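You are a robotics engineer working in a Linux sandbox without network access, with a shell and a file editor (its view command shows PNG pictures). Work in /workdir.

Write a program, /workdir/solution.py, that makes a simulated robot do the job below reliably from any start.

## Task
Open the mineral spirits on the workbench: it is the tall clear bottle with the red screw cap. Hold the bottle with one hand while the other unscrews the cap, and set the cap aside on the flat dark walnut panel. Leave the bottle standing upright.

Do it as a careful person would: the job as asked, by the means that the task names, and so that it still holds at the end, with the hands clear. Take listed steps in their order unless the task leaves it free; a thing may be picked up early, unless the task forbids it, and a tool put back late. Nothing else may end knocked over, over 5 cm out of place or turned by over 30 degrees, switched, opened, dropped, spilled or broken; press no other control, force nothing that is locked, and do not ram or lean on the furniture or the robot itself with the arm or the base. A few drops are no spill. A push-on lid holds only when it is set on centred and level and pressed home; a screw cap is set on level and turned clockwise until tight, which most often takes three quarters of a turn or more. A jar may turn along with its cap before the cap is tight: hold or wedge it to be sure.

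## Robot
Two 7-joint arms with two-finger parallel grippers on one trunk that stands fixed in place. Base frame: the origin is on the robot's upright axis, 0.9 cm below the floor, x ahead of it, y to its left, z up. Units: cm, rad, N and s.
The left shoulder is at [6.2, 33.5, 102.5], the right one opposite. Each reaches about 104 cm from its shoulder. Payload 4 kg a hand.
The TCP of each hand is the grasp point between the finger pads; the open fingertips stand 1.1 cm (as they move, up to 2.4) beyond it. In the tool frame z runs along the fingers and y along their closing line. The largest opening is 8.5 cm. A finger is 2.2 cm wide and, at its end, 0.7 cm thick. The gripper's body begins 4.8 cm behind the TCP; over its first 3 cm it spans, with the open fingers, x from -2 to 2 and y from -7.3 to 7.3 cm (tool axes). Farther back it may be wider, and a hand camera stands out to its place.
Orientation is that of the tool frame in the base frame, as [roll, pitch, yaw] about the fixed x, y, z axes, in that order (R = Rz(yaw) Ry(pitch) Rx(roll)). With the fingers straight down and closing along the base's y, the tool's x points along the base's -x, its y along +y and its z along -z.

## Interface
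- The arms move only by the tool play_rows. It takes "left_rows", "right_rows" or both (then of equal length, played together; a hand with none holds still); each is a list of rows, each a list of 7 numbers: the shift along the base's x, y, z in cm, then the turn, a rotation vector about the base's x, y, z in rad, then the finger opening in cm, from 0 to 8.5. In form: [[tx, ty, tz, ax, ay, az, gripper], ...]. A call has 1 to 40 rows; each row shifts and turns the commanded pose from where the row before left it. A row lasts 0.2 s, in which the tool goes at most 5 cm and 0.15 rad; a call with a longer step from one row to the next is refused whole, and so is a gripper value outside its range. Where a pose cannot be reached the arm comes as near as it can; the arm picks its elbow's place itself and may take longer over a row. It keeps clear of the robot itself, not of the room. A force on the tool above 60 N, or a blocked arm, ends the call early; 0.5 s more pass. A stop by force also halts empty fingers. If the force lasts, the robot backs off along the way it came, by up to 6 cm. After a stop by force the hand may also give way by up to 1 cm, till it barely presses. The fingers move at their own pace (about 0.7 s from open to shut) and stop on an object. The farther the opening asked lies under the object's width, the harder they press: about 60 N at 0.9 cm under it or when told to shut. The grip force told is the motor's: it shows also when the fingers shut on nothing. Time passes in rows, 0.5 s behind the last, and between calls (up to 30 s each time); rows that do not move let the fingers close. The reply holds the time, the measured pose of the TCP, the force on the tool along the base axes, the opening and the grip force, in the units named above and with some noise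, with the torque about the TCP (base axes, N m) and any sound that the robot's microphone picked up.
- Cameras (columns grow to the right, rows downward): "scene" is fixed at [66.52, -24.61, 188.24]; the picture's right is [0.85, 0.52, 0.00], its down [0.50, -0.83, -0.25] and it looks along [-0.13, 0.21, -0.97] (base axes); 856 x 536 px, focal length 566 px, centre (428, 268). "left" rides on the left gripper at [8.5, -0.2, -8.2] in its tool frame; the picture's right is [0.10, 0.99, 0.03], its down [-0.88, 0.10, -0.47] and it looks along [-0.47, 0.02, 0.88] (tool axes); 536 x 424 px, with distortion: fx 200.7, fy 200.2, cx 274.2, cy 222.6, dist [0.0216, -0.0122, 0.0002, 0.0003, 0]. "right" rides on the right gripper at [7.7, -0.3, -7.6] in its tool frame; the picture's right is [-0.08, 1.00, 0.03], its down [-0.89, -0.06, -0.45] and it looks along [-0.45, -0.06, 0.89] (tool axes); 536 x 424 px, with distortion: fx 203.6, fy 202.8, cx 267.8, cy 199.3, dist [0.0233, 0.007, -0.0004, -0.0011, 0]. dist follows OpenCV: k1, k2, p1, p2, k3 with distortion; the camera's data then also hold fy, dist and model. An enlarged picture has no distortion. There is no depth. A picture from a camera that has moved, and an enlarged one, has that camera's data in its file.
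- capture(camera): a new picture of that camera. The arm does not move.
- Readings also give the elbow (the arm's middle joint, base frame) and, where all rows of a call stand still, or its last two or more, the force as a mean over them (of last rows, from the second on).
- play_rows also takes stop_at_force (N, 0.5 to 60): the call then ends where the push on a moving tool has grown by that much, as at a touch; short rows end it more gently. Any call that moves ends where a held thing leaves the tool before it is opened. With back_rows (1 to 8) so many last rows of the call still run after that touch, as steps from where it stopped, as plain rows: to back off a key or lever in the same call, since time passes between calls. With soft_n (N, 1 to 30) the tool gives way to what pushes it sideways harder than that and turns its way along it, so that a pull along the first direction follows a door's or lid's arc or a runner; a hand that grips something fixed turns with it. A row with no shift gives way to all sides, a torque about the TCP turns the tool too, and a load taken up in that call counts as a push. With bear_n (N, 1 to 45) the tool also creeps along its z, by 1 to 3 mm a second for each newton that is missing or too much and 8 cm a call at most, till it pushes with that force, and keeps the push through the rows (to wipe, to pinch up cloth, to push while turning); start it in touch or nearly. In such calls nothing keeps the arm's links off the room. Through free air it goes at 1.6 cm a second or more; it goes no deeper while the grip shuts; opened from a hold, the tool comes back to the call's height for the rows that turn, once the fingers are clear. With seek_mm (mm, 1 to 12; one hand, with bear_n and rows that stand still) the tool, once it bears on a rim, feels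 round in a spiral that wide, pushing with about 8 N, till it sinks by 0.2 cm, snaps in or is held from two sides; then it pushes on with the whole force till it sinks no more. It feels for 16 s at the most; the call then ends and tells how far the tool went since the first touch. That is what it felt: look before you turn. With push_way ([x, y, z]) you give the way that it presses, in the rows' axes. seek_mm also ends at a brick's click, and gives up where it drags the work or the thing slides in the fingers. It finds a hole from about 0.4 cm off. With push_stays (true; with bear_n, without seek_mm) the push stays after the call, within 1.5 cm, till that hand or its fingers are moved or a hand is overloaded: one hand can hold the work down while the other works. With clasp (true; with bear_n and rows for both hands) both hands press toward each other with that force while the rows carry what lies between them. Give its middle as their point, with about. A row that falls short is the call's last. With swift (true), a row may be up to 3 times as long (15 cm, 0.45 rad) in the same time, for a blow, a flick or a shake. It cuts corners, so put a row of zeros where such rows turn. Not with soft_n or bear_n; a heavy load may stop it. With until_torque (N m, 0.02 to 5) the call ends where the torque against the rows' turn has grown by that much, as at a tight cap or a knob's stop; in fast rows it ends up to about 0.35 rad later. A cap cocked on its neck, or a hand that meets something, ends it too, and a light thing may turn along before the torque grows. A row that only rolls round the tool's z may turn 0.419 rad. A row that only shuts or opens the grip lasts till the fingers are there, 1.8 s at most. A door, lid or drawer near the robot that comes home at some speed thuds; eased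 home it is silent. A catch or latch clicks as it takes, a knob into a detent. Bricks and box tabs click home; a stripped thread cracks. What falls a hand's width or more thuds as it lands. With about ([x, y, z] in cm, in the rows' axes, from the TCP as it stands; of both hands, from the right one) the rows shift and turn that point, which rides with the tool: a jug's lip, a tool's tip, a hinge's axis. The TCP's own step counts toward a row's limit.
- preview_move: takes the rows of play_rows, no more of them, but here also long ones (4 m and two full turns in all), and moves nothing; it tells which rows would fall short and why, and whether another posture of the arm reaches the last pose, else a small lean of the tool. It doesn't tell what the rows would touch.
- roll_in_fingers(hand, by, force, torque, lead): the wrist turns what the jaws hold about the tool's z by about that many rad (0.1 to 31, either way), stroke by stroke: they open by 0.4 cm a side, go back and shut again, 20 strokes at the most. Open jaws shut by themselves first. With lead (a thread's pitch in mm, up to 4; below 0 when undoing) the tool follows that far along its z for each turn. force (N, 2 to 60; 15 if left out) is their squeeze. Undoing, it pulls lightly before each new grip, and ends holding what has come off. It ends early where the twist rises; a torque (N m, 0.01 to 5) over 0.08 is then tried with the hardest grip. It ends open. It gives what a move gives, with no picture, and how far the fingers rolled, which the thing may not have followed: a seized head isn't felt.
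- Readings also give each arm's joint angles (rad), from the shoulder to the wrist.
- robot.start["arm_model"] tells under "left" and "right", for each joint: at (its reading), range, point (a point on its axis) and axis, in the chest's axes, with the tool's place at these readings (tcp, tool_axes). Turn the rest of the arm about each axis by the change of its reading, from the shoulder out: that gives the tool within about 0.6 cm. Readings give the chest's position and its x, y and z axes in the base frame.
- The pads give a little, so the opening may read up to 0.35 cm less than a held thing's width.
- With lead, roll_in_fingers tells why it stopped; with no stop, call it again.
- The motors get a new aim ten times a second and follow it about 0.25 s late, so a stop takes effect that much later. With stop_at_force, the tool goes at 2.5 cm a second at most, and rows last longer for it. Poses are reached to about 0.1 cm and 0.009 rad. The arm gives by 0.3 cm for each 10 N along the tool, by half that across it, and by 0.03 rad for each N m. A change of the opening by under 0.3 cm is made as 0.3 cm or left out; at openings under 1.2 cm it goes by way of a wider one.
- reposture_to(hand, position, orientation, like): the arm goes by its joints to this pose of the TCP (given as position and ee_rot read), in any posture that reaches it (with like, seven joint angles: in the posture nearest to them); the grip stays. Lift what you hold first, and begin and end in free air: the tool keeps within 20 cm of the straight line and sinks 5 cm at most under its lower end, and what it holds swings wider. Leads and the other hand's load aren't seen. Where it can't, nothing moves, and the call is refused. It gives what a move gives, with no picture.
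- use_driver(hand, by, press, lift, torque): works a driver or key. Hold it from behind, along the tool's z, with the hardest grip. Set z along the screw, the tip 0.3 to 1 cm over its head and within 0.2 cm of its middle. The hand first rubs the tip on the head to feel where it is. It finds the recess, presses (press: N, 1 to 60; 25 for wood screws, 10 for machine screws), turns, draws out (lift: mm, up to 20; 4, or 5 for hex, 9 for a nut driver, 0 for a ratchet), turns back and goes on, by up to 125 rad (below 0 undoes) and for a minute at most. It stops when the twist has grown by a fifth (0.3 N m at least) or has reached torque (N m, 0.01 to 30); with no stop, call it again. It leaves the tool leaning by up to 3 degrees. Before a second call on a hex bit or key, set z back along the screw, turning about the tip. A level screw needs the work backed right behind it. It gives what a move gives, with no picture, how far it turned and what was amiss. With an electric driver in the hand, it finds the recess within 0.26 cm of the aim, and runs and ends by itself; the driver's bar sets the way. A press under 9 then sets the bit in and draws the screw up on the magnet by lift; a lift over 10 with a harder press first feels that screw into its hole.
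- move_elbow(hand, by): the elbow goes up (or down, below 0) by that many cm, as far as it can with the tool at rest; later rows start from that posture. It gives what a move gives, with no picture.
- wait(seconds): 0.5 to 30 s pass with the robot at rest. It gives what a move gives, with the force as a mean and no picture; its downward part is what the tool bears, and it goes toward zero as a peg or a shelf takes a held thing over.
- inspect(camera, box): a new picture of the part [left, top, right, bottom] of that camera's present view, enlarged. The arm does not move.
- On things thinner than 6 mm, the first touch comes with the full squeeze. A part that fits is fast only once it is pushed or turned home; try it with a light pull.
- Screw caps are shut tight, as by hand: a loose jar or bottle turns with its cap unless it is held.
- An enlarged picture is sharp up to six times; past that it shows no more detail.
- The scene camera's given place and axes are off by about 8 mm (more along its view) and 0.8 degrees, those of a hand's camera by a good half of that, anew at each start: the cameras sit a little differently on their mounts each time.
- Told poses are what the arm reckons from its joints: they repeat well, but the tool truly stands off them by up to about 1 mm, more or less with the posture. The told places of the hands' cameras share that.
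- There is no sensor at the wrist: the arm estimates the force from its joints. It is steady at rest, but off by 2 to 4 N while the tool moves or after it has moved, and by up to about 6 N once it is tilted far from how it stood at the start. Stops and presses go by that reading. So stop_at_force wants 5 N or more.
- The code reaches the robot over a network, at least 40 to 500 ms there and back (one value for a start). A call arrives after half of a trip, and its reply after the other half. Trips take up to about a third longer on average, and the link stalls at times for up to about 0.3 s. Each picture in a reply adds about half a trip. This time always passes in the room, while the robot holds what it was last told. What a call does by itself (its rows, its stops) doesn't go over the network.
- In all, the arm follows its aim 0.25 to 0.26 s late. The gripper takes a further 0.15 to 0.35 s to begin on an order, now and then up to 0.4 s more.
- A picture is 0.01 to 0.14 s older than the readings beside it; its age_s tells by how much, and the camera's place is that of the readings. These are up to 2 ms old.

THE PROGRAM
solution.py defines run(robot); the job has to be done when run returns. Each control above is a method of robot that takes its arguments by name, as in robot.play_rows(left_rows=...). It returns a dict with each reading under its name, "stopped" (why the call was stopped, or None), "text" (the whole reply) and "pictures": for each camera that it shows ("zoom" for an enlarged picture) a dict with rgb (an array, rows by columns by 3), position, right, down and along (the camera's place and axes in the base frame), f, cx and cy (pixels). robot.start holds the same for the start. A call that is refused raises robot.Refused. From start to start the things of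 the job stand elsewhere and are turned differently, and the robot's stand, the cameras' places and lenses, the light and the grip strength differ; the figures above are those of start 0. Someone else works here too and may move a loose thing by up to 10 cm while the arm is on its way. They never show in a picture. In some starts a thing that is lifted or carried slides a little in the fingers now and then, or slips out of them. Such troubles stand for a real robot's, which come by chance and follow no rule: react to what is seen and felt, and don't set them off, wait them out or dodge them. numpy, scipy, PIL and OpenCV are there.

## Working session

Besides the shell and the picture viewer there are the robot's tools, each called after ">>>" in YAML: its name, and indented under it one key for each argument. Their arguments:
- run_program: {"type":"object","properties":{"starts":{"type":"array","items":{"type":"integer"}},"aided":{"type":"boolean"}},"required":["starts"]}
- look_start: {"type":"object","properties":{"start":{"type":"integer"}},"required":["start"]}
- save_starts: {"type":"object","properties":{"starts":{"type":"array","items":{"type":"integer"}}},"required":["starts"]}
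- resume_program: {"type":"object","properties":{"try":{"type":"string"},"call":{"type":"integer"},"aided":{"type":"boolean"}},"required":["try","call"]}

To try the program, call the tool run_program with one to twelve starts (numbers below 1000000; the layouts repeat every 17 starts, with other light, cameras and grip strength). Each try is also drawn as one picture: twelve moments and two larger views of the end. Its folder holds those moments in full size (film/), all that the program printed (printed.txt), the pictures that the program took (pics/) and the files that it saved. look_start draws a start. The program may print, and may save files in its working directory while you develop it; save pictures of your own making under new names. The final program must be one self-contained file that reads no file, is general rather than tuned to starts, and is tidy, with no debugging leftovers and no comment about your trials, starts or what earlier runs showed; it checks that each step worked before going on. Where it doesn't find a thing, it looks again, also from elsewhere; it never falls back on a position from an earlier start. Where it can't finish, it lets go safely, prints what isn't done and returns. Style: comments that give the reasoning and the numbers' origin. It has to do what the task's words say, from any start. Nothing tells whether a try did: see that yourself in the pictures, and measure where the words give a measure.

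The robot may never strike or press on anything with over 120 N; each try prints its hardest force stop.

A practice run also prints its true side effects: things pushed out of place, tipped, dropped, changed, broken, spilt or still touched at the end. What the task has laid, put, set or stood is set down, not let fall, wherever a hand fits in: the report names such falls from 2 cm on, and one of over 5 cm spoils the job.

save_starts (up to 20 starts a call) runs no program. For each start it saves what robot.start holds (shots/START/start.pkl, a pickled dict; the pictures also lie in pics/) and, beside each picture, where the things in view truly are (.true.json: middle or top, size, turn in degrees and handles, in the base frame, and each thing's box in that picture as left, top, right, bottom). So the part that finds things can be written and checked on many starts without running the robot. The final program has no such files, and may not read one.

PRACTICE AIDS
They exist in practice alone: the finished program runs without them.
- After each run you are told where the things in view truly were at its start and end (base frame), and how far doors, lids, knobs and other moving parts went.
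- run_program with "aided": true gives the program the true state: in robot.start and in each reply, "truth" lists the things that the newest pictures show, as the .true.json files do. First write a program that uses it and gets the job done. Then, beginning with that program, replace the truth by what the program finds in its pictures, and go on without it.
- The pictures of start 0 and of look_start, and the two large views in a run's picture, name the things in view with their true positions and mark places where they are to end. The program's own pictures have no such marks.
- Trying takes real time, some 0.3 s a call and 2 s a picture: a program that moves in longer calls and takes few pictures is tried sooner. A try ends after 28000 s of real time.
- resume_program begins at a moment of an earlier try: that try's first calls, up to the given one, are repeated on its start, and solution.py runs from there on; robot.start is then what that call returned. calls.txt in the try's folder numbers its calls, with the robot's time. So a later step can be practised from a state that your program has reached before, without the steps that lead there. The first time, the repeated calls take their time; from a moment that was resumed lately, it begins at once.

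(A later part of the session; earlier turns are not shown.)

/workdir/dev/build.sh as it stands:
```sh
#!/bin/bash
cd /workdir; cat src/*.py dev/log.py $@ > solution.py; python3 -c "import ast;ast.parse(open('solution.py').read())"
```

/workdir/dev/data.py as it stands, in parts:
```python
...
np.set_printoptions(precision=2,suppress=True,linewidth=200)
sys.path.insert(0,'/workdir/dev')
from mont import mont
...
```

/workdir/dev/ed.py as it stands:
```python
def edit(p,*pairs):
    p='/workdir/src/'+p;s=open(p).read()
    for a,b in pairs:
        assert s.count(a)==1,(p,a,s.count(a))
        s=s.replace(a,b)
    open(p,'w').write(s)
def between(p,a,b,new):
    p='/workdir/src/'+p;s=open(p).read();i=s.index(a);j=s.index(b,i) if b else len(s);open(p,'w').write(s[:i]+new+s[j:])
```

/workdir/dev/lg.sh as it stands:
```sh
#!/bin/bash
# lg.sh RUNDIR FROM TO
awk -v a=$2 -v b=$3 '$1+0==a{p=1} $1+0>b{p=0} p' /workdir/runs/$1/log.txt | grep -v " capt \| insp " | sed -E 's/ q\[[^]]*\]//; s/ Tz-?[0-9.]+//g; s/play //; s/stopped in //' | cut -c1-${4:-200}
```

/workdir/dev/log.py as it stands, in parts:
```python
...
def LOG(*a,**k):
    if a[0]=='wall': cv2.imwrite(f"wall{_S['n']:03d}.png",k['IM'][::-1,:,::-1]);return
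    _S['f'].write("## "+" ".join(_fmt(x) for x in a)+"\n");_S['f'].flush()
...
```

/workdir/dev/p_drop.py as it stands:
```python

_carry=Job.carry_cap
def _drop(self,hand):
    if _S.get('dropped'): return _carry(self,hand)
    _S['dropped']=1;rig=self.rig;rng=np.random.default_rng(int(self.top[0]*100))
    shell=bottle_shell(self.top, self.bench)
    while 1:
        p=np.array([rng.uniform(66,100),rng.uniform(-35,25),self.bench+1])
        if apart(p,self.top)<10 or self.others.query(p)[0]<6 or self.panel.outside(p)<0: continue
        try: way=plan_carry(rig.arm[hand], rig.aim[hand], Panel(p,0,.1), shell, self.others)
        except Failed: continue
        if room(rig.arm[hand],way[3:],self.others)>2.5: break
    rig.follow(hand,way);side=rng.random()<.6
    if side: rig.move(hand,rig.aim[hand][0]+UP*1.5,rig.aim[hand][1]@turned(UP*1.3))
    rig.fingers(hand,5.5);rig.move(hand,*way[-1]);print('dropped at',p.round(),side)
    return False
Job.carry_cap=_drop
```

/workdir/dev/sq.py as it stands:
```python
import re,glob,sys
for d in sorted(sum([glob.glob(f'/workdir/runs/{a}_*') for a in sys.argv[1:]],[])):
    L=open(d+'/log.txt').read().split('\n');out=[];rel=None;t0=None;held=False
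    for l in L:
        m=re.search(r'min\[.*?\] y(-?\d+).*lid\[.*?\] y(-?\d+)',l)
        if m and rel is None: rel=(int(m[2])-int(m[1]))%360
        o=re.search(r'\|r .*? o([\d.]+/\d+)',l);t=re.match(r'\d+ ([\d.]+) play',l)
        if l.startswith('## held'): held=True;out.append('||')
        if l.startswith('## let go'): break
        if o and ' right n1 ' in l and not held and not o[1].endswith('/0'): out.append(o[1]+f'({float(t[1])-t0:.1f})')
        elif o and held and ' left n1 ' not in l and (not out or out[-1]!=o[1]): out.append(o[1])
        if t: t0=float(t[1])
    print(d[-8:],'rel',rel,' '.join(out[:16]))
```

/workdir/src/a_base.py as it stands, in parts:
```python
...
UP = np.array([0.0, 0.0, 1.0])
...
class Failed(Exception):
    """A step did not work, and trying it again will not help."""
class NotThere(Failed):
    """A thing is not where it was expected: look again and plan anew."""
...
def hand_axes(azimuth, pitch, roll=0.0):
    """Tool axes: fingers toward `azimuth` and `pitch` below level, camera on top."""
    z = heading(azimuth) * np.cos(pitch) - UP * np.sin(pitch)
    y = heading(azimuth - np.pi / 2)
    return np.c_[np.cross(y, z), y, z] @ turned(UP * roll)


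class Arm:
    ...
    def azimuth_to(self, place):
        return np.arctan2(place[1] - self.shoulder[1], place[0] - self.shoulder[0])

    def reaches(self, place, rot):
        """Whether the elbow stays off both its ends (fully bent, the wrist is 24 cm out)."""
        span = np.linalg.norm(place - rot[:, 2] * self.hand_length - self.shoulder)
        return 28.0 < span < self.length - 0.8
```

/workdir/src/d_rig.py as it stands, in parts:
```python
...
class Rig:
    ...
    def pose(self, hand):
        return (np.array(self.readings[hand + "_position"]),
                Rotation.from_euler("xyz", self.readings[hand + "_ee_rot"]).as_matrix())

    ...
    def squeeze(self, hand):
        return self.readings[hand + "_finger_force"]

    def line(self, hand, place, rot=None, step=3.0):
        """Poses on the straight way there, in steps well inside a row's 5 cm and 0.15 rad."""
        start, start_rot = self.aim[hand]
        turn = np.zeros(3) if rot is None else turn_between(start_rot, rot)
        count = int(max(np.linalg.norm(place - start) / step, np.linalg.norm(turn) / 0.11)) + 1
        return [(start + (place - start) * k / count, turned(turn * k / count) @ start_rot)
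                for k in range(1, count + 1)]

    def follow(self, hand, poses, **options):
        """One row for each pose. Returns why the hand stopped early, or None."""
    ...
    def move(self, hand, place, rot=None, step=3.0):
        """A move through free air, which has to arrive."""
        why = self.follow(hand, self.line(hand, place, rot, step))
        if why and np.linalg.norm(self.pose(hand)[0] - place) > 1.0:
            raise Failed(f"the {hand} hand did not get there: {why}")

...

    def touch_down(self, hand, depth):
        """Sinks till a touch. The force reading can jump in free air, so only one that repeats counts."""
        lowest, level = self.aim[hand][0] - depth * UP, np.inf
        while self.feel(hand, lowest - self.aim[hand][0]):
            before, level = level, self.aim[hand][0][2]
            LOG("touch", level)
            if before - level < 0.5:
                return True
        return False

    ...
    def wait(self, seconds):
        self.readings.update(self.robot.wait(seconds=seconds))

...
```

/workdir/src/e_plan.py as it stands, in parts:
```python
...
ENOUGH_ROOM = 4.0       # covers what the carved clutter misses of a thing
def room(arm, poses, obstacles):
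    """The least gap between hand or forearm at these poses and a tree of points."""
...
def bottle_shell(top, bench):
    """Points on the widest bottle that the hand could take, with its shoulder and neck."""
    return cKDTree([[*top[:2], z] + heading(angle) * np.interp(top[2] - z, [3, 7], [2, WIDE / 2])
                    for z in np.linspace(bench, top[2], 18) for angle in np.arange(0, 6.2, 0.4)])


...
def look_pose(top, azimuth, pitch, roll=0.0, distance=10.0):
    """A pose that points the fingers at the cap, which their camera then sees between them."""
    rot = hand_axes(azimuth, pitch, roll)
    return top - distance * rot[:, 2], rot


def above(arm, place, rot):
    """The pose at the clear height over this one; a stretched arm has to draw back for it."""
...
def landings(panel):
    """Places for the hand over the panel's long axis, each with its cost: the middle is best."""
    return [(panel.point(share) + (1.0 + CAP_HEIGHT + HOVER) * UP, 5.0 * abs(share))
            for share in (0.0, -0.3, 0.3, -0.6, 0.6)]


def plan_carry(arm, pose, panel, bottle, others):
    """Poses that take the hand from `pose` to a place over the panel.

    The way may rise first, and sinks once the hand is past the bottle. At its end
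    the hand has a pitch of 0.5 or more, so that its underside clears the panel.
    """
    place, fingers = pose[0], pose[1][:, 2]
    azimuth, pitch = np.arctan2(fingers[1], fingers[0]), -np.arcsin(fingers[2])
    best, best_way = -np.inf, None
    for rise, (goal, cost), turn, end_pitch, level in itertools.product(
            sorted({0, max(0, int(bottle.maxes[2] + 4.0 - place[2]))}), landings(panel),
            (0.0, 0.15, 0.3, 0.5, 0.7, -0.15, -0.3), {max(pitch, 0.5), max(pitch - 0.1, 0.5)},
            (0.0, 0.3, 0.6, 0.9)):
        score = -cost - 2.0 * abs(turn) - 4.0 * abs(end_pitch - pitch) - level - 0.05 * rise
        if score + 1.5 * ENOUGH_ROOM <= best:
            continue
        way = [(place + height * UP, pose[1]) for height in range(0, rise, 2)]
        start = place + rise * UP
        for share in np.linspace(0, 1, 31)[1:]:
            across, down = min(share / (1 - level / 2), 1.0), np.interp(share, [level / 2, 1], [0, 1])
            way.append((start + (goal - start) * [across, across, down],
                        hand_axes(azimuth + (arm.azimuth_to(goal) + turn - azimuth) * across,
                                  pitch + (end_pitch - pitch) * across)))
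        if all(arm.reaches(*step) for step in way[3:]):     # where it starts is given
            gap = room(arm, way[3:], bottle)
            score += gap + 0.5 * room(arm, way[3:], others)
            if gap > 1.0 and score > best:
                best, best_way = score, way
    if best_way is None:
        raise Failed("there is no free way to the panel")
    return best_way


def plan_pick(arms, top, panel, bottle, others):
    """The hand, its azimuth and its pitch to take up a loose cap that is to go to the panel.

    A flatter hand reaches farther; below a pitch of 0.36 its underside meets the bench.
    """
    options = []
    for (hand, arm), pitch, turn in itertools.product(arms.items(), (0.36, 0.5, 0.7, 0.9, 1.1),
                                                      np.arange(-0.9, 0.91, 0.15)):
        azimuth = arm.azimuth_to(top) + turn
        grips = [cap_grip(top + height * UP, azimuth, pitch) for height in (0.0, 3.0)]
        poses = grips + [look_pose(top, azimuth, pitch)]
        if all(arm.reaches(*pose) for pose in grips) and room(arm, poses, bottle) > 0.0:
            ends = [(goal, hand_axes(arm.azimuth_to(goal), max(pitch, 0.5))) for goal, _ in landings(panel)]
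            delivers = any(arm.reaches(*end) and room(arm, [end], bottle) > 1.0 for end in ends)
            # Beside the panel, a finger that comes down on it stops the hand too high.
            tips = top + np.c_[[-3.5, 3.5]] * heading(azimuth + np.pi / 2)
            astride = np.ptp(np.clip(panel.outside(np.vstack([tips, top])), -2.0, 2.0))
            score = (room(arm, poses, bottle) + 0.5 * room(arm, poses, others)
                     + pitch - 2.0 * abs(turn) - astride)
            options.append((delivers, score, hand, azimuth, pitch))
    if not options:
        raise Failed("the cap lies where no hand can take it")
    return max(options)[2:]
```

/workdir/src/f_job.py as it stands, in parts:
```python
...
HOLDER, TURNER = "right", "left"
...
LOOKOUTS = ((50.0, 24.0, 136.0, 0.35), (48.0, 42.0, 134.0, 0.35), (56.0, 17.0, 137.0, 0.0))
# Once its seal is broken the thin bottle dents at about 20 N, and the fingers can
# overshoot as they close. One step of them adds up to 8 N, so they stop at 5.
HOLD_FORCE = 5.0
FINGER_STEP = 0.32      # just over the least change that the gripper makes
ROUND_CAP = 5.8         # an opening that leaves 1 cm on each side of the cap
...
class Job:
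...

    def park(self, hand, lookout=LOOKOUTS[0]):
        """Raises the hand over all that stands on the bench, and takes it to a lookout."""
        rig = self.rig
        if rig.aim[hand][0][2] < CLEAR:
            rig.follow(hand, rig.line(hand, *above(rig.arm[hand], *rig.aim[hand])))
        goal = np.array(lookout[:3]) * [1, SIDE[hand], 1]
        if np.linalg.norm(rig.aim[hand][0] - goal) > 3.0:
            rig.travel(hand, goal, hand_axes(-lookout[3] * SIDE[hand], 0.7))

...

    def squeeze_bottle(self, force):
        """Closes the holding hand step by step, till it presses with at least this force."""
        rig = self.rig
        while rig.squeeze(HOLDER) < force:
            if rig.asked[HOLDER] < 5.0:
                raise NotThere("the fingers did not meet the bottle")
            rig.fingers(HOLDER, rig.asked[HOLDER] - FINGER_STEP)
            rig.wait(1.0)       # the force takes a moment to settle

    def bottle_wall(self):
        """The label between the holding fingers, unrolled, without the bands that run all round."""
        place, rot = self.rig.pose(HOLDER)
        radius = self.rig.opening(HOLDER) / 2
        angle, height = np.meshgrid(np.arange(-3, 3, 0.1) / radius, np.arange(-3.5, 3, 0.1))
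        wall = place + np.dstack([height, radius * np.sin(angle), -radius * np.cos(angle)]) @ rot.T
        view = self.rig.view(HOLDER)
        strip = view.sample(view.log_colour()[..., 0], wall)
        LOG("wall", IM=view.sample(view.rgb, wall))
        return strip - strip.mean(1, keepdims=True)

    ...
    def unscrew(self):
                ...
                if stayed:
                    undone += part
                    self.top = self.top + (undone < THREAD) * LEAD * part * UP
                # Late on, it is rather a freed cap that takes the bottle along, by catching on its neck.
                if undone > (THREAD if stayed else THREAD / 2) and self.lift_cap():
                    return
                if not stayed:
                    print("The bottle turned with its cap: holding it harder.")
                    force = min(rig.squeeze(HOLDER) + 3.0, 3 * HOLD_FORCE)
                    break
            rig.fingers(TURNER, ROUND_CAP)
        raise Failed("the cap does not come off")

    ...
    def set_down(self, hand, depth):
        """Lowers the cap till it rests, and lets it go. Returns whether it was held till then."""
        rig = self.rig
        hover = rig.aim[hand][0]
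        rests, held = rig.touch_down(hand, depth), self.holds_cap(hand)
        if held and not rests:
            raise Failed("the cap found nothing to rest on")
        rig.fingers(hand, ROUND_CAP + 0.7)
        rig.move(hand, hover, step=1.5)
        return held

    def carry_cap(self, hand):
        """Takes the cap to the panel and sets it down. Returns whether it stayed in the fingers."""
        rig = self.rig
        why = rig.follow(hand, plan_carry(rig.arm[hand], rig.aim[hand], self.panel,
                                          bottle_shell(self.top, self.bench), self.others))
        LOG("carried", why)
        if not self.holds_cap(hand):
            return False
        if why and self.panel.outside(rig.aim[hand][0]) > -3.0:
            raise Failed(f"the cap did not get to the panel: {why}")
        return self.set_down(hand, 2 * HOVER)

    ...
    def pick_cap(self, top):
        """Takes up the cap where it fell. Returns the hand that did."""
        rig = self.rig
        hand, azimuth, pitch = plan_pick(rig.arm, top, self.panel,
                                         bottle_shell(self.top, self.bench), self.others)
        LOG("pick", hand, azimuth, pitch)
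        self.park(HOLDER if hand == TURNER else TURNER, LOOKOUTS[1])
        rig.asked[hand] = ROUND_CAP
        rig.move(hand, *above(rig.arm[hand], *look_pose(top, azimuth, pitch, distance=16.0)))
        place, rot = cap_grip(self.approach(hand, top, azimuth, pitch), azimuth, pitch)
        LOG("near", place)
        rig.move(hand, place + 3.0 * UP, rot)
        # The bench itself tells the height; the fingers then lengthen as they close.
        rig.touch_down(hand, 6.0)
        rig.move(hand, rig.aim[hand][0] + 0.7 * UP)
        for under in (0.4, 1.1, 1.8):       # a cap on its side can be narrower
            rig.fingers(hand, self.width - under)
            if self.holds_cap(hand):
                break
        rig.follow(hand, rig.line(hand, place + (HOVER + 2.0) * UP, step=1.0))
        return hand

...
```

```bash
cd /workdir && dev/lg.sh 042_start9 30 52 260 | sed -E 's/\|l F[^|]*//'; echo; dev/lg.sh 042_start6 30 46 260 | sed -E 's/\|l F[^|]*//'; python3 dev/sq.py 033 036 037 038 040 041 | sed 's/||.*//' 
```

```text
30 54.4 right n10 p[64.03 6.06 92.59] |r F[3 1 -4] o8.52/0 min[64.1 6.0 92.8] y-62 t0 lid[64.1 6.0 103.4] y-8 t0
## check [0.00 0.02 0.00] 0.01
32 55.8 right n1 p[64.08 6.02 92.60] |r F[3 1 -4] o8.24/0 min[64.1 6.0 92.8] y-62 t0 lid[64.1 6.0 103.4] y-8 t0
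33 57.4 wait None min[64.1 6.0 92.8] y-62 t0 lid[64.1 6.0 103.4] y-8 t0
34 58.7 right n1 p[64.10 6.02 92.63] |r F[3 1 -4] o7.92/0 min[64.1 6.0 92.8] y-62 t0 lid[64.1 6.0 103.4] y-8 t0
35 60.2 wait None min[64.1 6.0 92.8] y-62 t0 lid[64.1 6.0 103.4] y-8 t0
36 61.5 right n1 p[64.09 6.02 92.64] |r F[3 1 -4] o7.52/0 min[64.1 6.0 92.8] y-62 t0 lid[64.1 6.0 103.4] y-8 t0
37 63.1 wait None min[64.1 6.0 92.8] y-62 t0 lid[64.1 6.0 103.4] y-8 t0
38 64.3 right n1 p[64.09 6.02 92.64] |r F[3 1 -4] o7.24/0 min[64.1 6.0 92.8] y-62 t0 lid[64.1 6.0 103.4] y-8 t0
39 65.9 wait None min[64.1 6.0 92.8] y-62 t0 lid[64.1 6.0 103.4] y-8 t0
40 67.2 right n1 p[64.06 6.05 92.64] |r F[3 3 -4] o6.96/1 min[64.2 6.0 92.8] y-63 t0 lid[64.2 6.0 103.4] y-9 t0
41 68.8 wait None min[64.2 6.0 92.8] y-63 t0 lid[64.2 6.0 103.4] y-9 t0
42 70.6 right n1 p[64.08 6.05 92.66] |r F[4 2 -4] o6.64/1 min[64.2 6.1 92.8] y-63 t0 lid[64.2 6.1 103.4] y-9 t0 STOP row 1 (right hand): the held thing left the tool; the commanded pose is now the measured one
43 71.4 right n1 p[64.08 6.06 92.65] |r F[5 2 -3] o6.64/2 min[64.2 6.1 92.8] y-63 t0 lid[64.2 6.1 103.4] y-9 t0
44 73.0 wait None min[64.2 6.1 92.8] y-63 t0 lid[64.2 6.1 103.4] y-9 t0
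45 74.9 right n1 p[64.04 5.99 92.48] |r F[5 2 -4] o6.36/1 min[64.2 6.1 92.8] y-63 t0 lid[64.2 6.1 103.4] y-9 t0 STOP row 1 (right hand): the held thing left the tool; the commanded pose is now the measured one TXT heard: crack
46 75.7 right n1 p[64.04 5.99 92.48] |r F[5 2 -5] o6.36/4 min[64.2 6.1 92.8] y-63 t0 lid[64.2 6.1 103.4] y-9 t0
47 77.2 wait None min[64.2 6.1 92.8] y-63 t0 lid[64.2 6.1 103.4] y-9 t0
48 79.4 right n1 p[64.07 6.00 92.55] |r F[5 2 -3] o5.84/49 min[64.3 6.2 92.8] y-63 t0 lid[64.3 6.2 103.4] y-9 t0
49 80.9 wait None min[64.3 6.2 92.8] y-63 t0 lid[64.3 6.2 103.4] y-9 t0
## check [0.16 0.17 0.00] 0.01
## held 1.00
## plan 0.60 -0.88 0.02
51 83.5 left n5 p[64.07 6.45 108.76] |r F[3 4 1] o6.04/13 min[64.3 6.2 92.8] y-63 t0 lid[64.3 6.2 103.4] y-9 t0
52 85.1 left n5 p[64.01 6.50 104.81] |r F[3 4 1] o6.04/12 min[64.3 6.2 92.8] y-63 t0 lid[64.3 6.2 103.4] y-9 t0
## miss [0.01 0.01 0.03]

30 57.3 right n10 p[65.62 -8.87 92.30] |r F[-1 -2 -1] o8.53/0 min[65.7 -9.0 93.6] y160 t0 lid[65.7 -9.0 104.4] y-152 t0
## check [-0.02 -0.00 0.00] 0.01
32 58.9 right n1 p[65.62 -8.91 92.30] |r F[-1 -2 -2] o8.24/0 min[65.7 -9.0 93.6] y160 t0 lid[65.7 -9.0 104.4] y-152 t0
33 60.5 wait None min[65.7 -9.0 93.6] y160 t0 lid[65.7 -9.0 104.4] y-152 t0
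34 61.8 right n1 p[65.62 -8.91 92.30] |r F[-1 -2 -2] o7.92/0 min[65.7 -9.0 93.6] y160 t0 lid[65.7 -9.0 104.4] y-152 t0
35 63.4 wait None min[65.7 -9.0 93.6] y160 t0 lid[65.7 -9.0 104.4] y-152 t0
36 64.8 right n1 p[65.62 -8.91 92.30] |r F[-1 -2 -2] o7.52/0 min[65.7 -9.0 93.6] y160 t0 lid[65.7 -9.0 104.4] y-152 t0
37 66.4 wait None min[65.7 -9.0 93.6] y160 t0 lid[65.7 -9.0 104.4] y-152 t0
38 67.8 right n1 p[65.63 -8.91 92.31] |r F[-1 -2 -2] o7.24/0 min[65.7 -9.0 93.6] y160 t0 lid[65.7 -9.0 104.4] y-152 t0
39 69.4 wait None min[65.7 -9.0 93.6] y160 t0 lid[65.7 -9.0 104.4] y-152 t0
40 70.7 right n1 p[65.66 -8.96 92.34] |r F[0 -3 0] o7.00/2 min[65.7 -8.9 93.6] y161 t0 lid[65.7 -8.8 104.4] y-151 t0
41 72.3 wait None min[65.7 -8.9 93.6] y161 t0 lid[65.7 -8.8 104.4] y-151 t0
42 73.8 right n1 p[65.63 -8.94 92.42] |r F[-3 -3 2] o6.33/22 min[65.8 -8.8 93.6] y161 t1 lid[65.8 -8.7 104.4] y-151 t1
43 75.4 wait None min[65.7 -8.8 93.6] y161 t0 lid[65.7 -8.8 104.4] y-151 t0
44 77.4 right n1 p[65.62 -8.95 92.32] |r F[0 -1 -1] o6.43/8 min[65.7 -8.8 93.6] y161 t0 lid[65.7 -8.8 104.4] y-151 t0
45 79.1 wait None min[65.7 -8.8 93.6] y161 t0 lid[65.7 -8.8 104.4] y-151 t0
## check [-0.01 0.16 0.00] 0.01
## held 0.80
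## plan 0.60 -1.06 -0.16
start105 rel 0 7.28/3(3.6) 7.08/6(4.3) 
start109 rel 35 7.24/1(3.1) 6.89/8(3.1) 
start111 rel 54 6.73/6(2.8) 
start112 rel 46 7.24/1(2.8) 7.00/1(2.9) 6.77/4(3.4) 6.56/8(2.8) 
start113 rel 69 7.29/3(3.0) 6.98/9(3.1) 
start118 rel 64 7.92/1(3.3) 7.59/3(3.1) 7.36/3(3.7) 7.52/4(1.2) 7.03/7(3.8) 7.00/5(0.9) 
3_start2 rel 30 7.55/2(3.0) 7.28/7(2.8) 
start111 rel 54 6.40/32(2.8) 6.34/6(3.0) 
start113 rel 69 7.29/3(3.0) 6.98/9(3.1) 
start109 rel 35 6.89/7(3.1) 
start111 rel 54 6.93/1(3.1) 6.73/6(2.8) 
start112 rel 46 7.00/1(2.9) 6.72/5(2.8) 6.53/9(2.7) 
start113 rel 69 7.53/1(3.1) 7.29/3(3.1) 6.98/8(3.0) 
start111 rel 54 6.93/1(3.0) 7.13/2(3.7) 6.73/6(0.8) 
start112 rel 46 7.00/1(2.9) 6.77/4(3.5) 6.56/8(2.8) 
start113 rel 69 7.53/1(3.2) 7.29/4(3.2) 6.98/9(3.0) 
8_start2 rel 30 7.55/2(2.9) 7.28/7(2.8) 
start112 rel 46 7.00/1(2.9) 6.53/8(2.6) 
start113 rel 69 7.29/4(3.3) 6.98/8(3.0) 
0_start2 rel 30 7.62/4(3.0) 7.31/9(2.8) 
1_start0 rel 84 6.96/2(3.0) 6.70/6(2.8) 
1_start1 rel 0 7.56/4(3.0) 7.24/10(3.3) 
1_start3 rel 0 7.28/5(3.1) 7.07/10(3.0) 
1_start4 rel 0 6.99/2(2.8) 6.28/28(2.7) 
1_start5 rel 73 7.52/2(3.0) 7.28/4(2.9) 6.99/10(2.9) 
1_start6 rel 48 7.24/1(3.0) 7.00/2(2.9) 6.72/6(3.1) 
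1_start7 rel 35 7.24/1(3.0) 6.44/25(3.0) 6.36/38(2.6) 
1_start8 rel 68 6.96/1(3.8) 6.76/4(4.0) 6.55/7(3.6) 
```

```bash
cd /workdir && cat > dev/p_sq.py <<'EOF'

def run(robot):
    rng=np.random.default_rng(1);f=open('sq.txt','w')
    def go(o,mode):
        rows={'plain':[[0,0,0,0,0,0,o]],'moving':[[0,0,.01,0,0,0,o],[0,0,-.01,0,0,0,o]]}[mode]
        r=robot.play_rows(right_rows=rows);L=[r]+[robot.wait(seconds=.5) for _ in range(3)]
        return ' '.join(f"{x['right_opening']:.2f}/{x['right_finger_force']:.1f}" for x in L)+(' STOP' if r['stopped'] else '')+(' CRACK' if any('crack' in x['text'] for x in L) else '')
    for target in (6.75,6.65,6.55):
      for mode in ('plain','moving'):
        for step in (.32,.6,1.2):
          for k in range(6):
            robot.play_rows(right_rows=[[0,0,0,0,0,0,8.4]]);robot.play_rows(right_rows=[[0,0,0,0,0,0,target+step]])
            f.write(f"{target} {mode} {step} {go(target,mode)}\n");f.flush()
EOF
dev/build.sh dev/p_sq.py
```

```text
(no output)
```

>>> resume_program:
  try: "042_start9"
  call: 33

```text
start 9: the program ran to its end; ended at 798 s after 648 calls; force stops 0; side effects: white spirit is still touched; picture: runs/043_start9/film.png
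truly, at the start (base frame, cm): mineral spirits middle [64.1, 6.0, 92.8], turned -62.0 degrees; walnut back panel middle [71.3, -17.9, 82.4], turned 79.0 degrees; lid middle [64.1, 6.0, 103.4], turned -8.0 degrees; vice screw bar middle [55.6, 21.7, 85.9], turned to 0.0 degrees (shut 0.0, open 200.0); vice jaw middle [62.5, 20.9, 88.1], slid to 0.0 (shut 0.0, open 7.4)
truly, at the end (base frame, cm): mineral spirits middle [64.5, 6.6, 92.8], turned -67.0 degrees; walnut back panel middle [71.3, -17.9, 82.4], turned 79.0 degrees; lid middle [64.5, 6.6, 103.4], turned -13.0 degrees; vice jaw middle [62.5, 20.9, 88.1], slid to 0.0 (shut 0.0, open 7.4); vice screw bar middle [55.6, 21.7, 85.9], turned to 0.0 degrees (shut 0.0, open 200.0); brush cup middle [81.9, 18.4, 86.3], turned -31.0 degrees; left workbench drawer middle [76.4, -7.7, 70.3], slid to 0.0 (shut 0.0, open 35.7); water spray bottle trigger middle [97.1, 17.8, 98.3], turned to -0.0 degrees (shut 0.0, open 20.0); water spray bottle middle [98.4, 15.2, 92.0], turned -63.0 degrees; dowel tin middle [93.2, -13.3, 83.8], turned -46.0 degrees; dowel pin middle [90.3, -23.3, 82.0], turned 16.0 degrees; glue bottle middle [104.1, -1.9, 90.0], turned -146.0 degrees
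truly, parts that move: vice screw bar turns from 0 (shut) to 200 (open) degrees: 0 at the start, 0 to 0 on the way, 0 at the end; vice jaw slides from 0 (shut) to 74 (open) mm: 0 at the start, 0 to 0 on the way, 0 at the end; left workbench drawer slides from 0 (shut) to 357 (open) mm: 0 at the start, 0 to 0 on the way, 0 at the end; water spray bottle trigger turns from 0 (shut) to 20 (open) degrees: -0 at the start, -0 to -0 on the way, -0 at the end
```

```bash
cd /workdir && awk '{k=$1" "$2" "$3; if(k!=p){printf "\n%s: ",k;p=k}; printf "%s %s %s%s%s | ",$4,$5,$7,$8,$9}' runs/043_start9/sq.txt | sed -E 's/\/([0-9]+)\.[0-9]/\/\1/g'
```

```text
6.75 plain 0.32: 6.76/6 6.76/7 6.76/7 | 6.80/4 6.80/4 6.80/4 | 6.72/7 6.72/8 6.72/7 | 6.72/7 6.72/8 6.72/7 | 6.76/6 6.76/7 6.76/6 | 6.80/4 6.80/4 6.80/4 | 
6.75 plain 0.6: 6.72/7 6.72/8 6.72/7 | 6.32/35 6.80/2 6.80/1 | 6.80/1 6.80/1 6.80/1 | 6.84/0 6.84/0 6.84/1 | 6.84/0 6.84/1 6.84/0 | 6.76/2 6.76/2 6.76/2 | 
6.75 plain 1.2: 6.80/1 6.80/1 6.80/1 | 6.80/1 6.80/1 6.80/1 | 6.84/0 6.84/1 6.84/0 | 6.84/0 6.84/0 6.84/0 | 6.76/2 6.76/2 6.76/2 | 6.80/1 6.80/1 6.80/2 | 
6.75 moving 0.32: 6.80/1 6.80/1 6.80/0 | 6.84/0 6.84/0 6.84/0 | 6.84/0 6.84/0 6.84/0 | 6.76/2 6.76/2 6.76/2 | 6.80/1 6.80/2 6.80/1 | 6.80/1 6.80/1 6.80/1 | 
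6.75 moving 0.6: 6.84/1 6.84/0 6.84/0 | 6.84/0 6.84/1 6.84/0 | 6.76/2 6.76/2 6.76/2 | 6.80/1 6.80/1 6.80/1 | 6.80/1 6.80/1 6.80/1 | 6.84/0 6.84/0 6.84/1 | 
6.75 moving 1.2: 6.76/2 6.76/2 6.76/2 | 6.80/2 6.80/1 6.80/2 | 6.80/1 6.80/1 6.80/1 | 6.84/0 6.84/1 6.84/0 | 6.84/0 6.84/0 6.84/0 | 6.76/2 6.76/2 6.76/2 | 
6.65 plain 0.32: 6.72/4 6.72/3 6.72/3 | 6.64/6 6.64/6 6.64/7 | 6.72/5 6.72/5 6.72/5 | 6.64/7 6.64/7 6.64/8 | 6.64/7 6.64/6 6.64/7 | 6.72/5 6.72/4 6.72/5 | 
6.65 plain 0.6: 6.68/0 6.72/2 6.72/2STOP | 6.72/1 6.72/0 6.72/1 | 6.68/2 6.68/3 6.68/3 | 6.72/2 6.72/2 6.72/1 | 6.72/1 6.72/1 6.72/1 | 6.68/3 6.68/3 6.68/2 | 
6.65 plain 1.2: 6.72/1 6.72/2 6.72/2 | 6.72/1 6.72/1 6.72/2 | 6.68/3 6.68/3 6.68/2 | 6.72/1 6.72/2 6.72/2 | 6.72/1 6.72/1 6.72/1 | 6.68/2 6.68/2 6.68/3 | 
6.65 moving 0.32: 6.72/1 6.72/2 6.72/2 | 6.72/1 6.72/1 6.72/1 | 6.68/3 6.68/2 6.68/3 | 6.72/2 6.72/2 6.72/2 | 6.72/1 6.72/1 6.72/1 | 6.68/2 6.68/3 6.68/3 | 
6.65 moving 0.6: 6.72/2 6.72/2 6.72/2 | 6.72/1 6.72/1 6.72/2 | 6.68/3 6.68/2 6.68/3 | 6.72/2 6.72/2 6.72/2 | 6.72/1 6.72/1 6.72/1 | 6.68/3 6.68/2 6.68/2 | 
6.65 moving 1.2: 6.72/1 6.72/2 6.72/2 | 6.72/1 6.72/0 6.72/1 | 6.68/3 6.68/2 6.68/3 | 6.72/1 6.72/2 6.72/2 | 6.72/1 6.72/1 6.72/1 | 6.68/3 6.68/3 6.68/2 | 
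6.55 plain 0.32: 6.64/3 6.64/4 6.64/4 | 6.60/4 6.60/5 6.60/5 | 6.52/8 6.52/8 6.52/8 | 6.56/7 6.56/7 6.56/7 | 6.60/6 6.60/6 6.60/6 | 6.64/4 6.64/4 6.64/4 | 
6.55 plain 0.6: 6.60/4 6.60/5 6.64/4 | 6.60/0 6.64/2 6.64/2STOP | 6.60/3 6.60/3 6.60/3 | 6.48/7 6.48/7 6.48/6 | 6.60/2 6.60/2 6.60/2 | 6.48/7 6.48/7 6.48/7 | 
6.55 plain 1.2: 6.64/2 6.64/2 6.64/2 | 6.48/7 6.48/7 6.48/7 | 6.60/2 6.60/2 6.60/2 | 6.64/1 6.64/1 6.64/1 | 6.60/2 6.60/3 6.60/3 | 6.64/2 6.64/1 6.64/2 | 
6.55 moving 0.32: 6.48/7 6.48/7 6.48/7 | 6.60/2 6.60/2 6.60/2 | 6.48/7 6.48/8 6.48/7 | 6.60/2 6.60/2 6.60/2 | 6.48/7 6.48/7 6.48/6 | 6.60/2 6.60/2 6.60/2 | 
6.55 moving 0.6: 6.64/1 6.64/1 6.64/2 | 6.60/3 6.60/3 6.60/3 | 6.48/7 6.48/7 6.48/7 | 6.60/2 6.60/2 6.60/2 | 6.64/1 6.64/1 6.64/1 | 6.60/3 6.60/3 6.60/3 | 
6.55 moving 1.2: 6.64/1 6.64/1 6.64/2 | 6.48/7 6.48/7 6.48/7 | 6.60/2 6.60/2 6.60/2 | 6.64/1 6.64/1 6.64/1 | 6.60/3 6.60/3 6.60/3 | 6.48/7 6.48/7 6.48/7 | 
```

```bash
cd /workdir && cat > dev/p_sq.py <<'EOF'

def run(robot):
    rng=np.random.default_rng(1);f=open('sq.txt','w')
    def go(o,mode):
        rows={'plain':[[0,0,0,0,0,0,o]],'moving':[[0,0,.02,0,0,0,o],[0,0,-.02,0,0,0,o]]}[mode]
        r=robot.play_rows(right_rows=rows);L=[r]+[robot.wait(seconds=.5),robot.wait(seconds=rng.uniform(.5,.7))]
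        return ','.join(f"{x['right_opening']:.2f}/{x['right_finger_force']:.0f}" for x in L)+('STOP' if r['stopped'] else '')+('CRACK' if any('crack' in x['text'] for x in L) else '')
    for k in range(60):
      for mode in ('plain','moving'):
            t=rng.uniform(6.55,6.7)
            robot.play_rows(right_rows=[[0,0,0,0,0,0,8.0]]);robot.play_rows(right_rows=[[0,0,0,0,0,0,t+.64]]);robot.wait(seconds=rng.uniform(.5,.7))
            f.write(f"{mode} {t:.2f} {go(t+.32,mode)} {go(t,mode)}\n");f.flush()
EOF
dev/build.sh dev/p_sq.py
```

```text
(no output)
```

>>> resume_program:
  try: "042_start9"
  call: 33

```text
start 9: the program ran to its end; ended at 1317 s after 1080 calls; force stops 0; side effects: white spirit is still touched; picture: runs/044_start9/film.png
truly, at the start (base frame, cm): mineral spirits middle [64.1, 6.0, 92.8], turned -62.0 degrees; walnut back panel middle [71.3, -17.9, 82.4], turned 79.0 degrees; lid middle [64.1, 6.0, 103.4], turned -8.0 degrees; vice screw bar middle [55.6, 21.7, 85.9], turned to 0.0 degrees (shut 0.0, open 200.0); vice jaw middle [62.5, 20.9, 88.1], slid to 0.0 (shut 0.0, open 7.4)
truly, at the end (base frame, cm): mineral spirits middle [64.5, 6.5, 92.8], turned -67.0 degrees; walnut back panel middle [71.3, -17.9, 82.4], turned 79.0 degrees; lid middle [64.5, 6.5, 103.4], turned -13.0 degrees; vice jaw middle [62.5, 20.9, 88.1], slid to 0.0 (shut 0.0, open 7.4); vice screw bar middle [55.6, 21.7, 85.9], turned to 0.0 degrees (shut 0.0, open 200.0); brush cup middle [81.9, 18.4, 86.3], turned -31.0 degrees; water spray bottle trigger middle [97.1, 17.8, 98.3], turned to -0.0 degrees (shut 0.0, open 20.0); water spray bottle middle [98.4, 15.2, 92.0], turned -63.0 degrees; dowel tin middle [93.2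, -13.3, 83.8], turned -46.0 degrees; dowel pin middle [90.3, -23.3, 82.0], turned 16.0 degrees; glue bottle middle [104.1, -1.9, 90.0], turned -146.0 degrees
truly, parts that move: vice screw bar turns from 0 (shut) to 200 (open) degrees: 0 at the start, 0 to 0 on the way, 0 at the end; vice jaw slides from 0 (shut) to 74 (open) mm: 0 at the start, 0 to 0 on the way, 0 at the end; water spray bottle trigger turns from 0 (shut) to 20 (open) degrees: -0 at the start, -0 to -0 on the way, -0 at the end
```

```bash
cd /workdir && cat > /tmp/a.py <<'EOF'
import re,sys
for mode in ('plain','moving'):
    print(mode);fin=[]
    for i,l in enumerate(open(sys.argv[1])):
        if not l.startswith(mode): continue
        R=[(float(a),int(b)) for a,b in re.findall(r'([\d.]+)/(\d+)',l)]
        if max(b for a,b in R)>13 or 'STOP' in l or 'CRACK' in l: print(' ',i,l.strip())
        else: fin.append(f"{R[2][1]},{R[-1][0]:.2f}/{R[-1][1]}")
    print(' '.join(fin))
EOF
python3 /tmp/a.py runs/044_start9/sq.txt
```

```text
plain
  4 plain 6.57 6.92/1,6.92/1,6.92/1 6.64/0,6.64/2,6.64/2STOP
1,6.68/9 0,6.72/7 0,6.72/0 0,6.68/0 0,6.68/0 0,6.52/7 0,6.72/0 0,6.68/1 0,6.72/0 0,6.72/1 0,6.68/2 0,6.64/3 0,6.68/1 0,6.64/3 0,6.68/1 0,6.64/3 0,6.64/2 0,6.64/2 0,6.68/1 0,6.64/2 0,6.64/3 0,6.60/4 0,6.52/7 0,6.64/3 0,6.68/1 0,6.72/1 0,6.60/4 0,6.48/8 0,6.68/1 0,6.52/7 0,6.68/2 0,6.48/8 0,6.68/1 0,6.64/2 0,6.68/1 0,6.72/1 0,6.64/2 0,6.68/2 0,6.72/0 0,6.64/2 0,6.60/3 0,6.72/1 0,6.64/2 0,6.72/1 0,6.76/0 0,6.68/2 0,6.52/8 0,6.52/8 0,6.68/2 0,6.68/1 0,6.64/2 0,6.76/1 0,6.64/3 0,6.68/2 0,6.64/3 0,6.72/0 0,6.64/2 0,6.60/4 0,6.72/0
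moving
  1 moving 6.60 6.96/0,6.96/0,6.96/0 7.32/2,6.72/7,6.72/7STOP
  15 moving 6.59 6.92/0,6.92/0,6.92/0 6.64/0,6.68/2,6.68/1STOP
1,6.64/12 0,6.72/0 0,6.52/7 0,6.52/7 0,6.72/1 0,6.64/3 0,6.72/1 0,6.72/1 0,6.72/0 0,6.68/1 0,6.64/2 0,6.68/1 0,6.64/2 0,6.68/1 0,6.72/0 0,6.60/4 0,6.68/2 0,6.64/3 0,6.68/2 0,6.64/2 0,6.72/1 0,6.72/1 0,6.68/1 0,6.72/1 0,6.64/2 0,6.52/8 0,6.48/8 0,6.72/1 0,6.64/2 0,6.68/1 0,6.68/1 0,6.72/0 0,6.72/0 0,6.60/4 0,6.52/8 0,6.68/2 0,6.68/1 0,6.72/1 0,6.68/2 0,6.72/1 0,6.52/7 0,6.52/7 0,6.64/2 0,6.76/0 0,6.64/3 0,6.64/4 0,6.64/3 0,6.68/1 0,6.72/0 0,6.68/2 0,6.68/1 0,6.68/2 0,6.68/1 0,6.72/0 0,6.52/7 0,6.68/2 0,6.72/0 0,6.72/0
```

```bash
cd /workdir && f(){ dev/lg.sh $1 $2 $3 300 | sed -E 's/\|l F\[[^]]*\]//; s/\|r F\[[^]]*\]//; s/min\[[^]]*\] y[-0-9]* t[0-9]*//; s/STOP.*/STOP/' | grep -v '^##'; echo; }; f 042_start12 110 114; f 042_start12 128 137; f 042_start7 116 120;  f 042_start8 114 117; f 042_start10 113 115; f 042_start4 113 115; cat runs/042_start12/printed.txt
```

```text
111 151.5 left n30 p[67.23 -20.05 101.57]  o3.47/18  o8.46/0  lid[67.4 -20.2 99.9] y10 t0
112 154.4 left n12 p[67.26 -20.09 103.04]  o3.47/18  o8.46/0  lid[68.6 -19.7 102.1] y-49 t60
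113 155.8 left n1 p[67.23 -20.11 103.05]  o5.50/0  o8.46/0  lid[67.3 -17.0 91.9] y157 t173
114 158.8 left n12 p[67.18 -20.17 101.55]  o5.50/0  o8.46/0  lid[68.4 -17.9 91.7] y-169 t180

128 183.1 right n25 p[68.10 -17.49 92.79]  o5.50/0  o5.81/0  lid[68.4 -17.9 91.7] y-169 t180 STOP
129 184.6 right n9 p[68.09 -17.50 92.79]  o5.50/0  o5.81/0  lid[68.4 -17.9 91.7] y-169 t180 STOP
130 185.4 right n1 p[68.08 -17.50 93.49]  o5.50/0  o5.81/0  lid[68.4 -17.9 91.7] y-169 t180
131 187.3 right n1 p[68.09 -17.50 93.50]  o5.50/0  o3.43/17  lid[68.2 -17.4 91.7] y-167 t180
132 189.5 right n8 p[68.08 -17.60 100.74]  o5.50/0  o3.43/16  lid[68.2 -17.5 98.9] y-167 t180
133 196.1 right n30 p[74.99 -24.48 101.28]  o5.50/0  o3.43/16  lid[75.2 -24.4 99.5] y-173 t180
134 202.5 right n40 p[75.04 -24.49 95.44]  o5.50/0  o3.43/17  lid[75.2 -24.4 93.6] y-173 t180 STOP
135 204.1 right n17 p[75.04 -24.48 95.44]  o5.50/0  o3.43/17  lid[75.2 -24.4 93.6] y-173 t180 STOP
136 205.5 right n1 p[75.04 -24.48 95.44]  o5.50/0  o6.47/0
137 206.9 right n4 p[74.94 -24.51 101.37]  o5.50/0  o6.47/0

118 169.8 left n30 p[77.90 4.71 95.68]  o3.28/24  o8.52/0  lid[78.4 4.7 94.1] y-37 t0
119 172.8 left n12 p[77.93 4.75 97.16]  o3.28/24  o8.52/0  lid[79.0 5.5 96.2] y-65 t60
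120 174.0 left n1 p[77.93 4.76 97.18]  o5.47/0  o8.52/0  lid[83.3 3.5 86.7] y-155 t180

115 215.6 left n30 p[72.91 -18.96 94.52]  o3.25/18  o8.53/0  lid[73.3 -19.1 92.8] y164 t0
116 219.0 left n12 p[72.93 -18.97 96.06]  o3.25/18  o8.53/0  lid[74.3 -18.6 95.0] y119 t60
117 220.8 left n1 p[72.92 -19.00 96.00]  o5.57/0  o8.53/0  lid[75.2 -32.4 84.8] y-137 t180

113 176.7 left n30 p[72.99 12.65 93.02]  o3.21/33  o8.53/0  lid[73.4 12.6 91.4] y-178 t0
114 178.1 left n1 p[73.00 12.62 93.05]  o5.48/0  o8.53/0  lid[73.6 12.9 82.9] y-178 t0 TXT heard: thud
115 179.1 left n1 p[73.00 12.62 93.05]  o5.48/0  o8.53/0  lid[73.6 12.9 82.9] y-178 t0

113 154.6 left n30 p[83.35 -29.15 93.12]  o3.20/20  o8.49/0  lid[83.5 -29.3 91.4] y171 t6
114 155.9 left n1 p[83.35 -29.15 93.25]  o5.52/0  o8.49/0  lid[84.8 -30.0 84.2] y165 t0
115 156.7 left n1 p[83.35 -29.15 93.23]  o5.52/0  o8.49/0  lid[84.8 -30.0 84.2] y165 t0

dropped at [ 67. -20.  93.] True
The cap is not set down on the panel yet: taking it up again.
Done: the bottle is open and its cap lies on the walnut panel.
```

```bash
cd /workdir && grep "^12[0-3] " runs/042_start13/log.txt | sed -E 's/\|l F.*(TXT|STOP)/TXT/' | cut -c1-330; grep "^11[6-7] " runs/042_start13/log.txt | cut -c1-100
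```

```text
120 0.0 capt right min[64.7 -0.8 96.3] y-174 t0
121 0.0 capt scene min[64.7 -0.8 96.3] y-174 t0
122 167.3 repo left n0 p[48.01 41.98 133.96] q[-0.6 -0.1 0.1 1.4 -0.7 1.4 1.0] |l F[1 1 -3] Tz0.10 o5.53/0 |r F[-3 0 1] Tz-0.23 o8.52/0 min[64.7 -0.8 96.3] y-174 t0
123 171.0 play right n10 p[62.34 -41.06 130.86] q[-0.5 0.7 -0.0 0.1 -0.8 2.1 1.1] TXT right hand out of reach, approached as far as the arm can: row 8 (row 8: joint 6 at its end (1 is at the shoulder); short by 2.0 cm and 0.07 rad)
116 158.1 play left n12 p[82.76 2.19 129.19] q[0.4 0.8 0.4 0.3 -0.6 1.1 0.3] |l F[3 2 1] Tz-0.03 o5.
117 161.4 repo left n0 p[49.93 24.01 136.01] q[0.1 -0.2 0.0 1.4 -0.3 1.1 0.3] |l F[1 2 3] Tz0.04 o5.
```

```bash
cd /workdir && cat > /tmp/e1.py <<'EOF'
import sys;sys.path.insert(0,'/workdir/dev')
from ed import *
edit('d_rig.py',('def touch_down(self, hand, depth)','def touch_down(self, hand, shift)'),('self.aim[hand][0] - depth * UP, np.inf','self.aim[hand][0] + shift, np.inf'))
between('e_plan.py','def plan_carry','def plan_pick','''def plan_carry(arm, pose, panel, bottle, others):
    """Poses that take the hand from `pose` to a place over the panel, or None.

    The way may stay level till the hand is past the bottle. At its end the hand
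    has a pitch of 0.5 or more, so that its underside clears the panel.
    """
    start, fingers = pose[0], pose[1][:, 2]
    azimuth, pitch = np.arctan2(fingers[1], fingers[0]), -np.arcsin(fingers[2])
    best, best_way = -np.inf, None
    for (goal, cost), turn, end_pitch, level in itertools.product(
            landings(panel), (0.0, 0.15, 0.3, 0.5, 0.7, -0.15, -0.3),
            {max(pitch, 0.5), 0.5}, (0.0, 0.15, 0.3, 0.45)):
        score = -cost - 2.0 * abs(turn) - 4.0 * abs(end_pitch - pitch) - 2.0 * level
        if score + 1.5 * ENOUGH_ROOM <= best:
            continue
        way = []
        for share in np.linspace(0, 1, 31)[1:]:
            across, down = min(share / (1 - level), 1.0), np.interp(share, [level, 1], [0, 1])
            way.append((start + (goal - start) * [across, across, down],
                        hand_axes(azimuth + (arm.azimuth_to(goal) + turn - azimuth) * across,
                                  pitch + (end_pitch - pitch) * across)))
        if all(arm.reaches(*step) for step in way[3:]):     # where it starts is given
            gap = room(arm, way[3:], bottle)
            score += gap + 0.5 * room(arm, way[3:], others)
            if gap > 1.0 and score > best:
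                best, best_way = score, way
    return best_way


''')
between('f_job.py','    def squeeze_bottle','    def bottle_wall','''    def squeeze_bottle(self, force):
        """Closes the holding hand step by step, till it presses with at least this force."""
        rig = self.rig
        while rig.squeeze(HOLDER) < force:
            opening = rig.asked[HOLDER]
            if opening < 5.0:
                raise NotThere("the fingers did not meet the bottle")
            if rig.squeeze(HOLDER) > 0.5:       # in touch: half a step, by way of a wider opening
                rig.fingers(HOLDER, opening + FINGER_STEP)
                opening += FINGER_STEP / 2
            rig.fingers(HOLDER, opening - FINGER_STEP)
            rig.wait(1.0)       # the force takes a moment to settle

''')
between('f_job.py','    def carry_cap','        LOG("carried"','''    def carry_cap(self, hand):
        """Takes the cap to the panel and sets it down. Returns whether it stayed in the fingers."""
        rig, things = self.rig, (self.panel, bottle_shell(self.top, self.bench), self.others)
        way = plan_carry(rig.arm[hand], rig.aim[hand], *things)
        if not way:
            self.park(hand)
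            way = plan_carry(rig.arm[hand], rig.aim[hand], *things)
        if not way:
            raise Failed("there is no free way to the panel")
        why = rig.follow(hand, way)
''')
edit('f_job.py',('rig.touch_down(hand, depth)','rig.touch_down(hand, -depth * UP)'),
('''# Once its seal is broken the thin bottle dents at about 20 N, and the fingers can
# overshoot as they close. One step of them adds up to 8 N, so they stop at 5.
HOLD_FORCE = 5.0
''','''# Once its seal is broken the thin bottle dents at about 20 N, and the fingers can
# overshoot as they close. Half a step of them adds up to 5 N, so they stop at 3.5.
HOLD_FORCE = 3.5
'''),("3 * HOLD_FORCE)","4 * HOLD_FORCE)"),
('''        rig.move(hand, *above(rig.arm[hand], *look_pose(top, azimuth, pitch, distance=16.0)))
''','''        self.rise(hand, look_pose(top, azimuth, pitch, distance=16.0))
'''),
('''        rig.move(hand, place + 3.0 * UP, rot)
        # The bench itself tells the height; the fingers then lengthen as they close.
        rig.touch_down(hand, 6.0)
        rig.move(hand, rig.aim[hand][0] + 0.7 * UP)
''','''        # The place is least sure along the camera's line of sight: the bench itself ends that line.
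        sight = 4.0 * hand_axes(azimuth, pitch + 0.3)[:, 2]
        rig.move(hand, place - sight, rot)
        if rig.touch_down(hand, 2 * sight):
            rig.move(hand, rig.aim[hand][0] + 0.7 * UP)     # the fingers lengthen as they close
'''),
('''            rig.follow(hand, rig.line(hand, *above(rig.arm[hand], *rig.aim[hand])))
''','''            self.rise(hand, rig.aim[hand])
'''),
('''    def park(self, hand, lookout=LOOKOUTS[0]):
        """Raises the hand over all that stands on the bench, and takes it to a lookout."""
''','''    def rise(self, hand, pose):
        """Takes the hand over this pose and all that stands on the bench, as near as the arm allows."""
        self.rig.follow(hand, self.rig.line(hand, *above(self.rig.arm[hand], *pose)))

    def park(self, hand, lookout=LOOKOUTS[0]):
'''))
EOF
python3 /tmp/e1.py; sed -i 's/default_rng(int(self.top\[0\]\*100))/default_rng(int(self.top[0]*100)+7)/; s/rng.uniform(66,100)/rng.uniform(66,95)/; s/    if side: rig.move(hand,rig.aim\[hand\]\[0\]+UP\*1.5/    if side: rig.move(hand,rig.aim[hand][0]+UP*0/' dev/p_drop.py; dev/build.sh dev/p_drop.py
```

```text
(no output)
```

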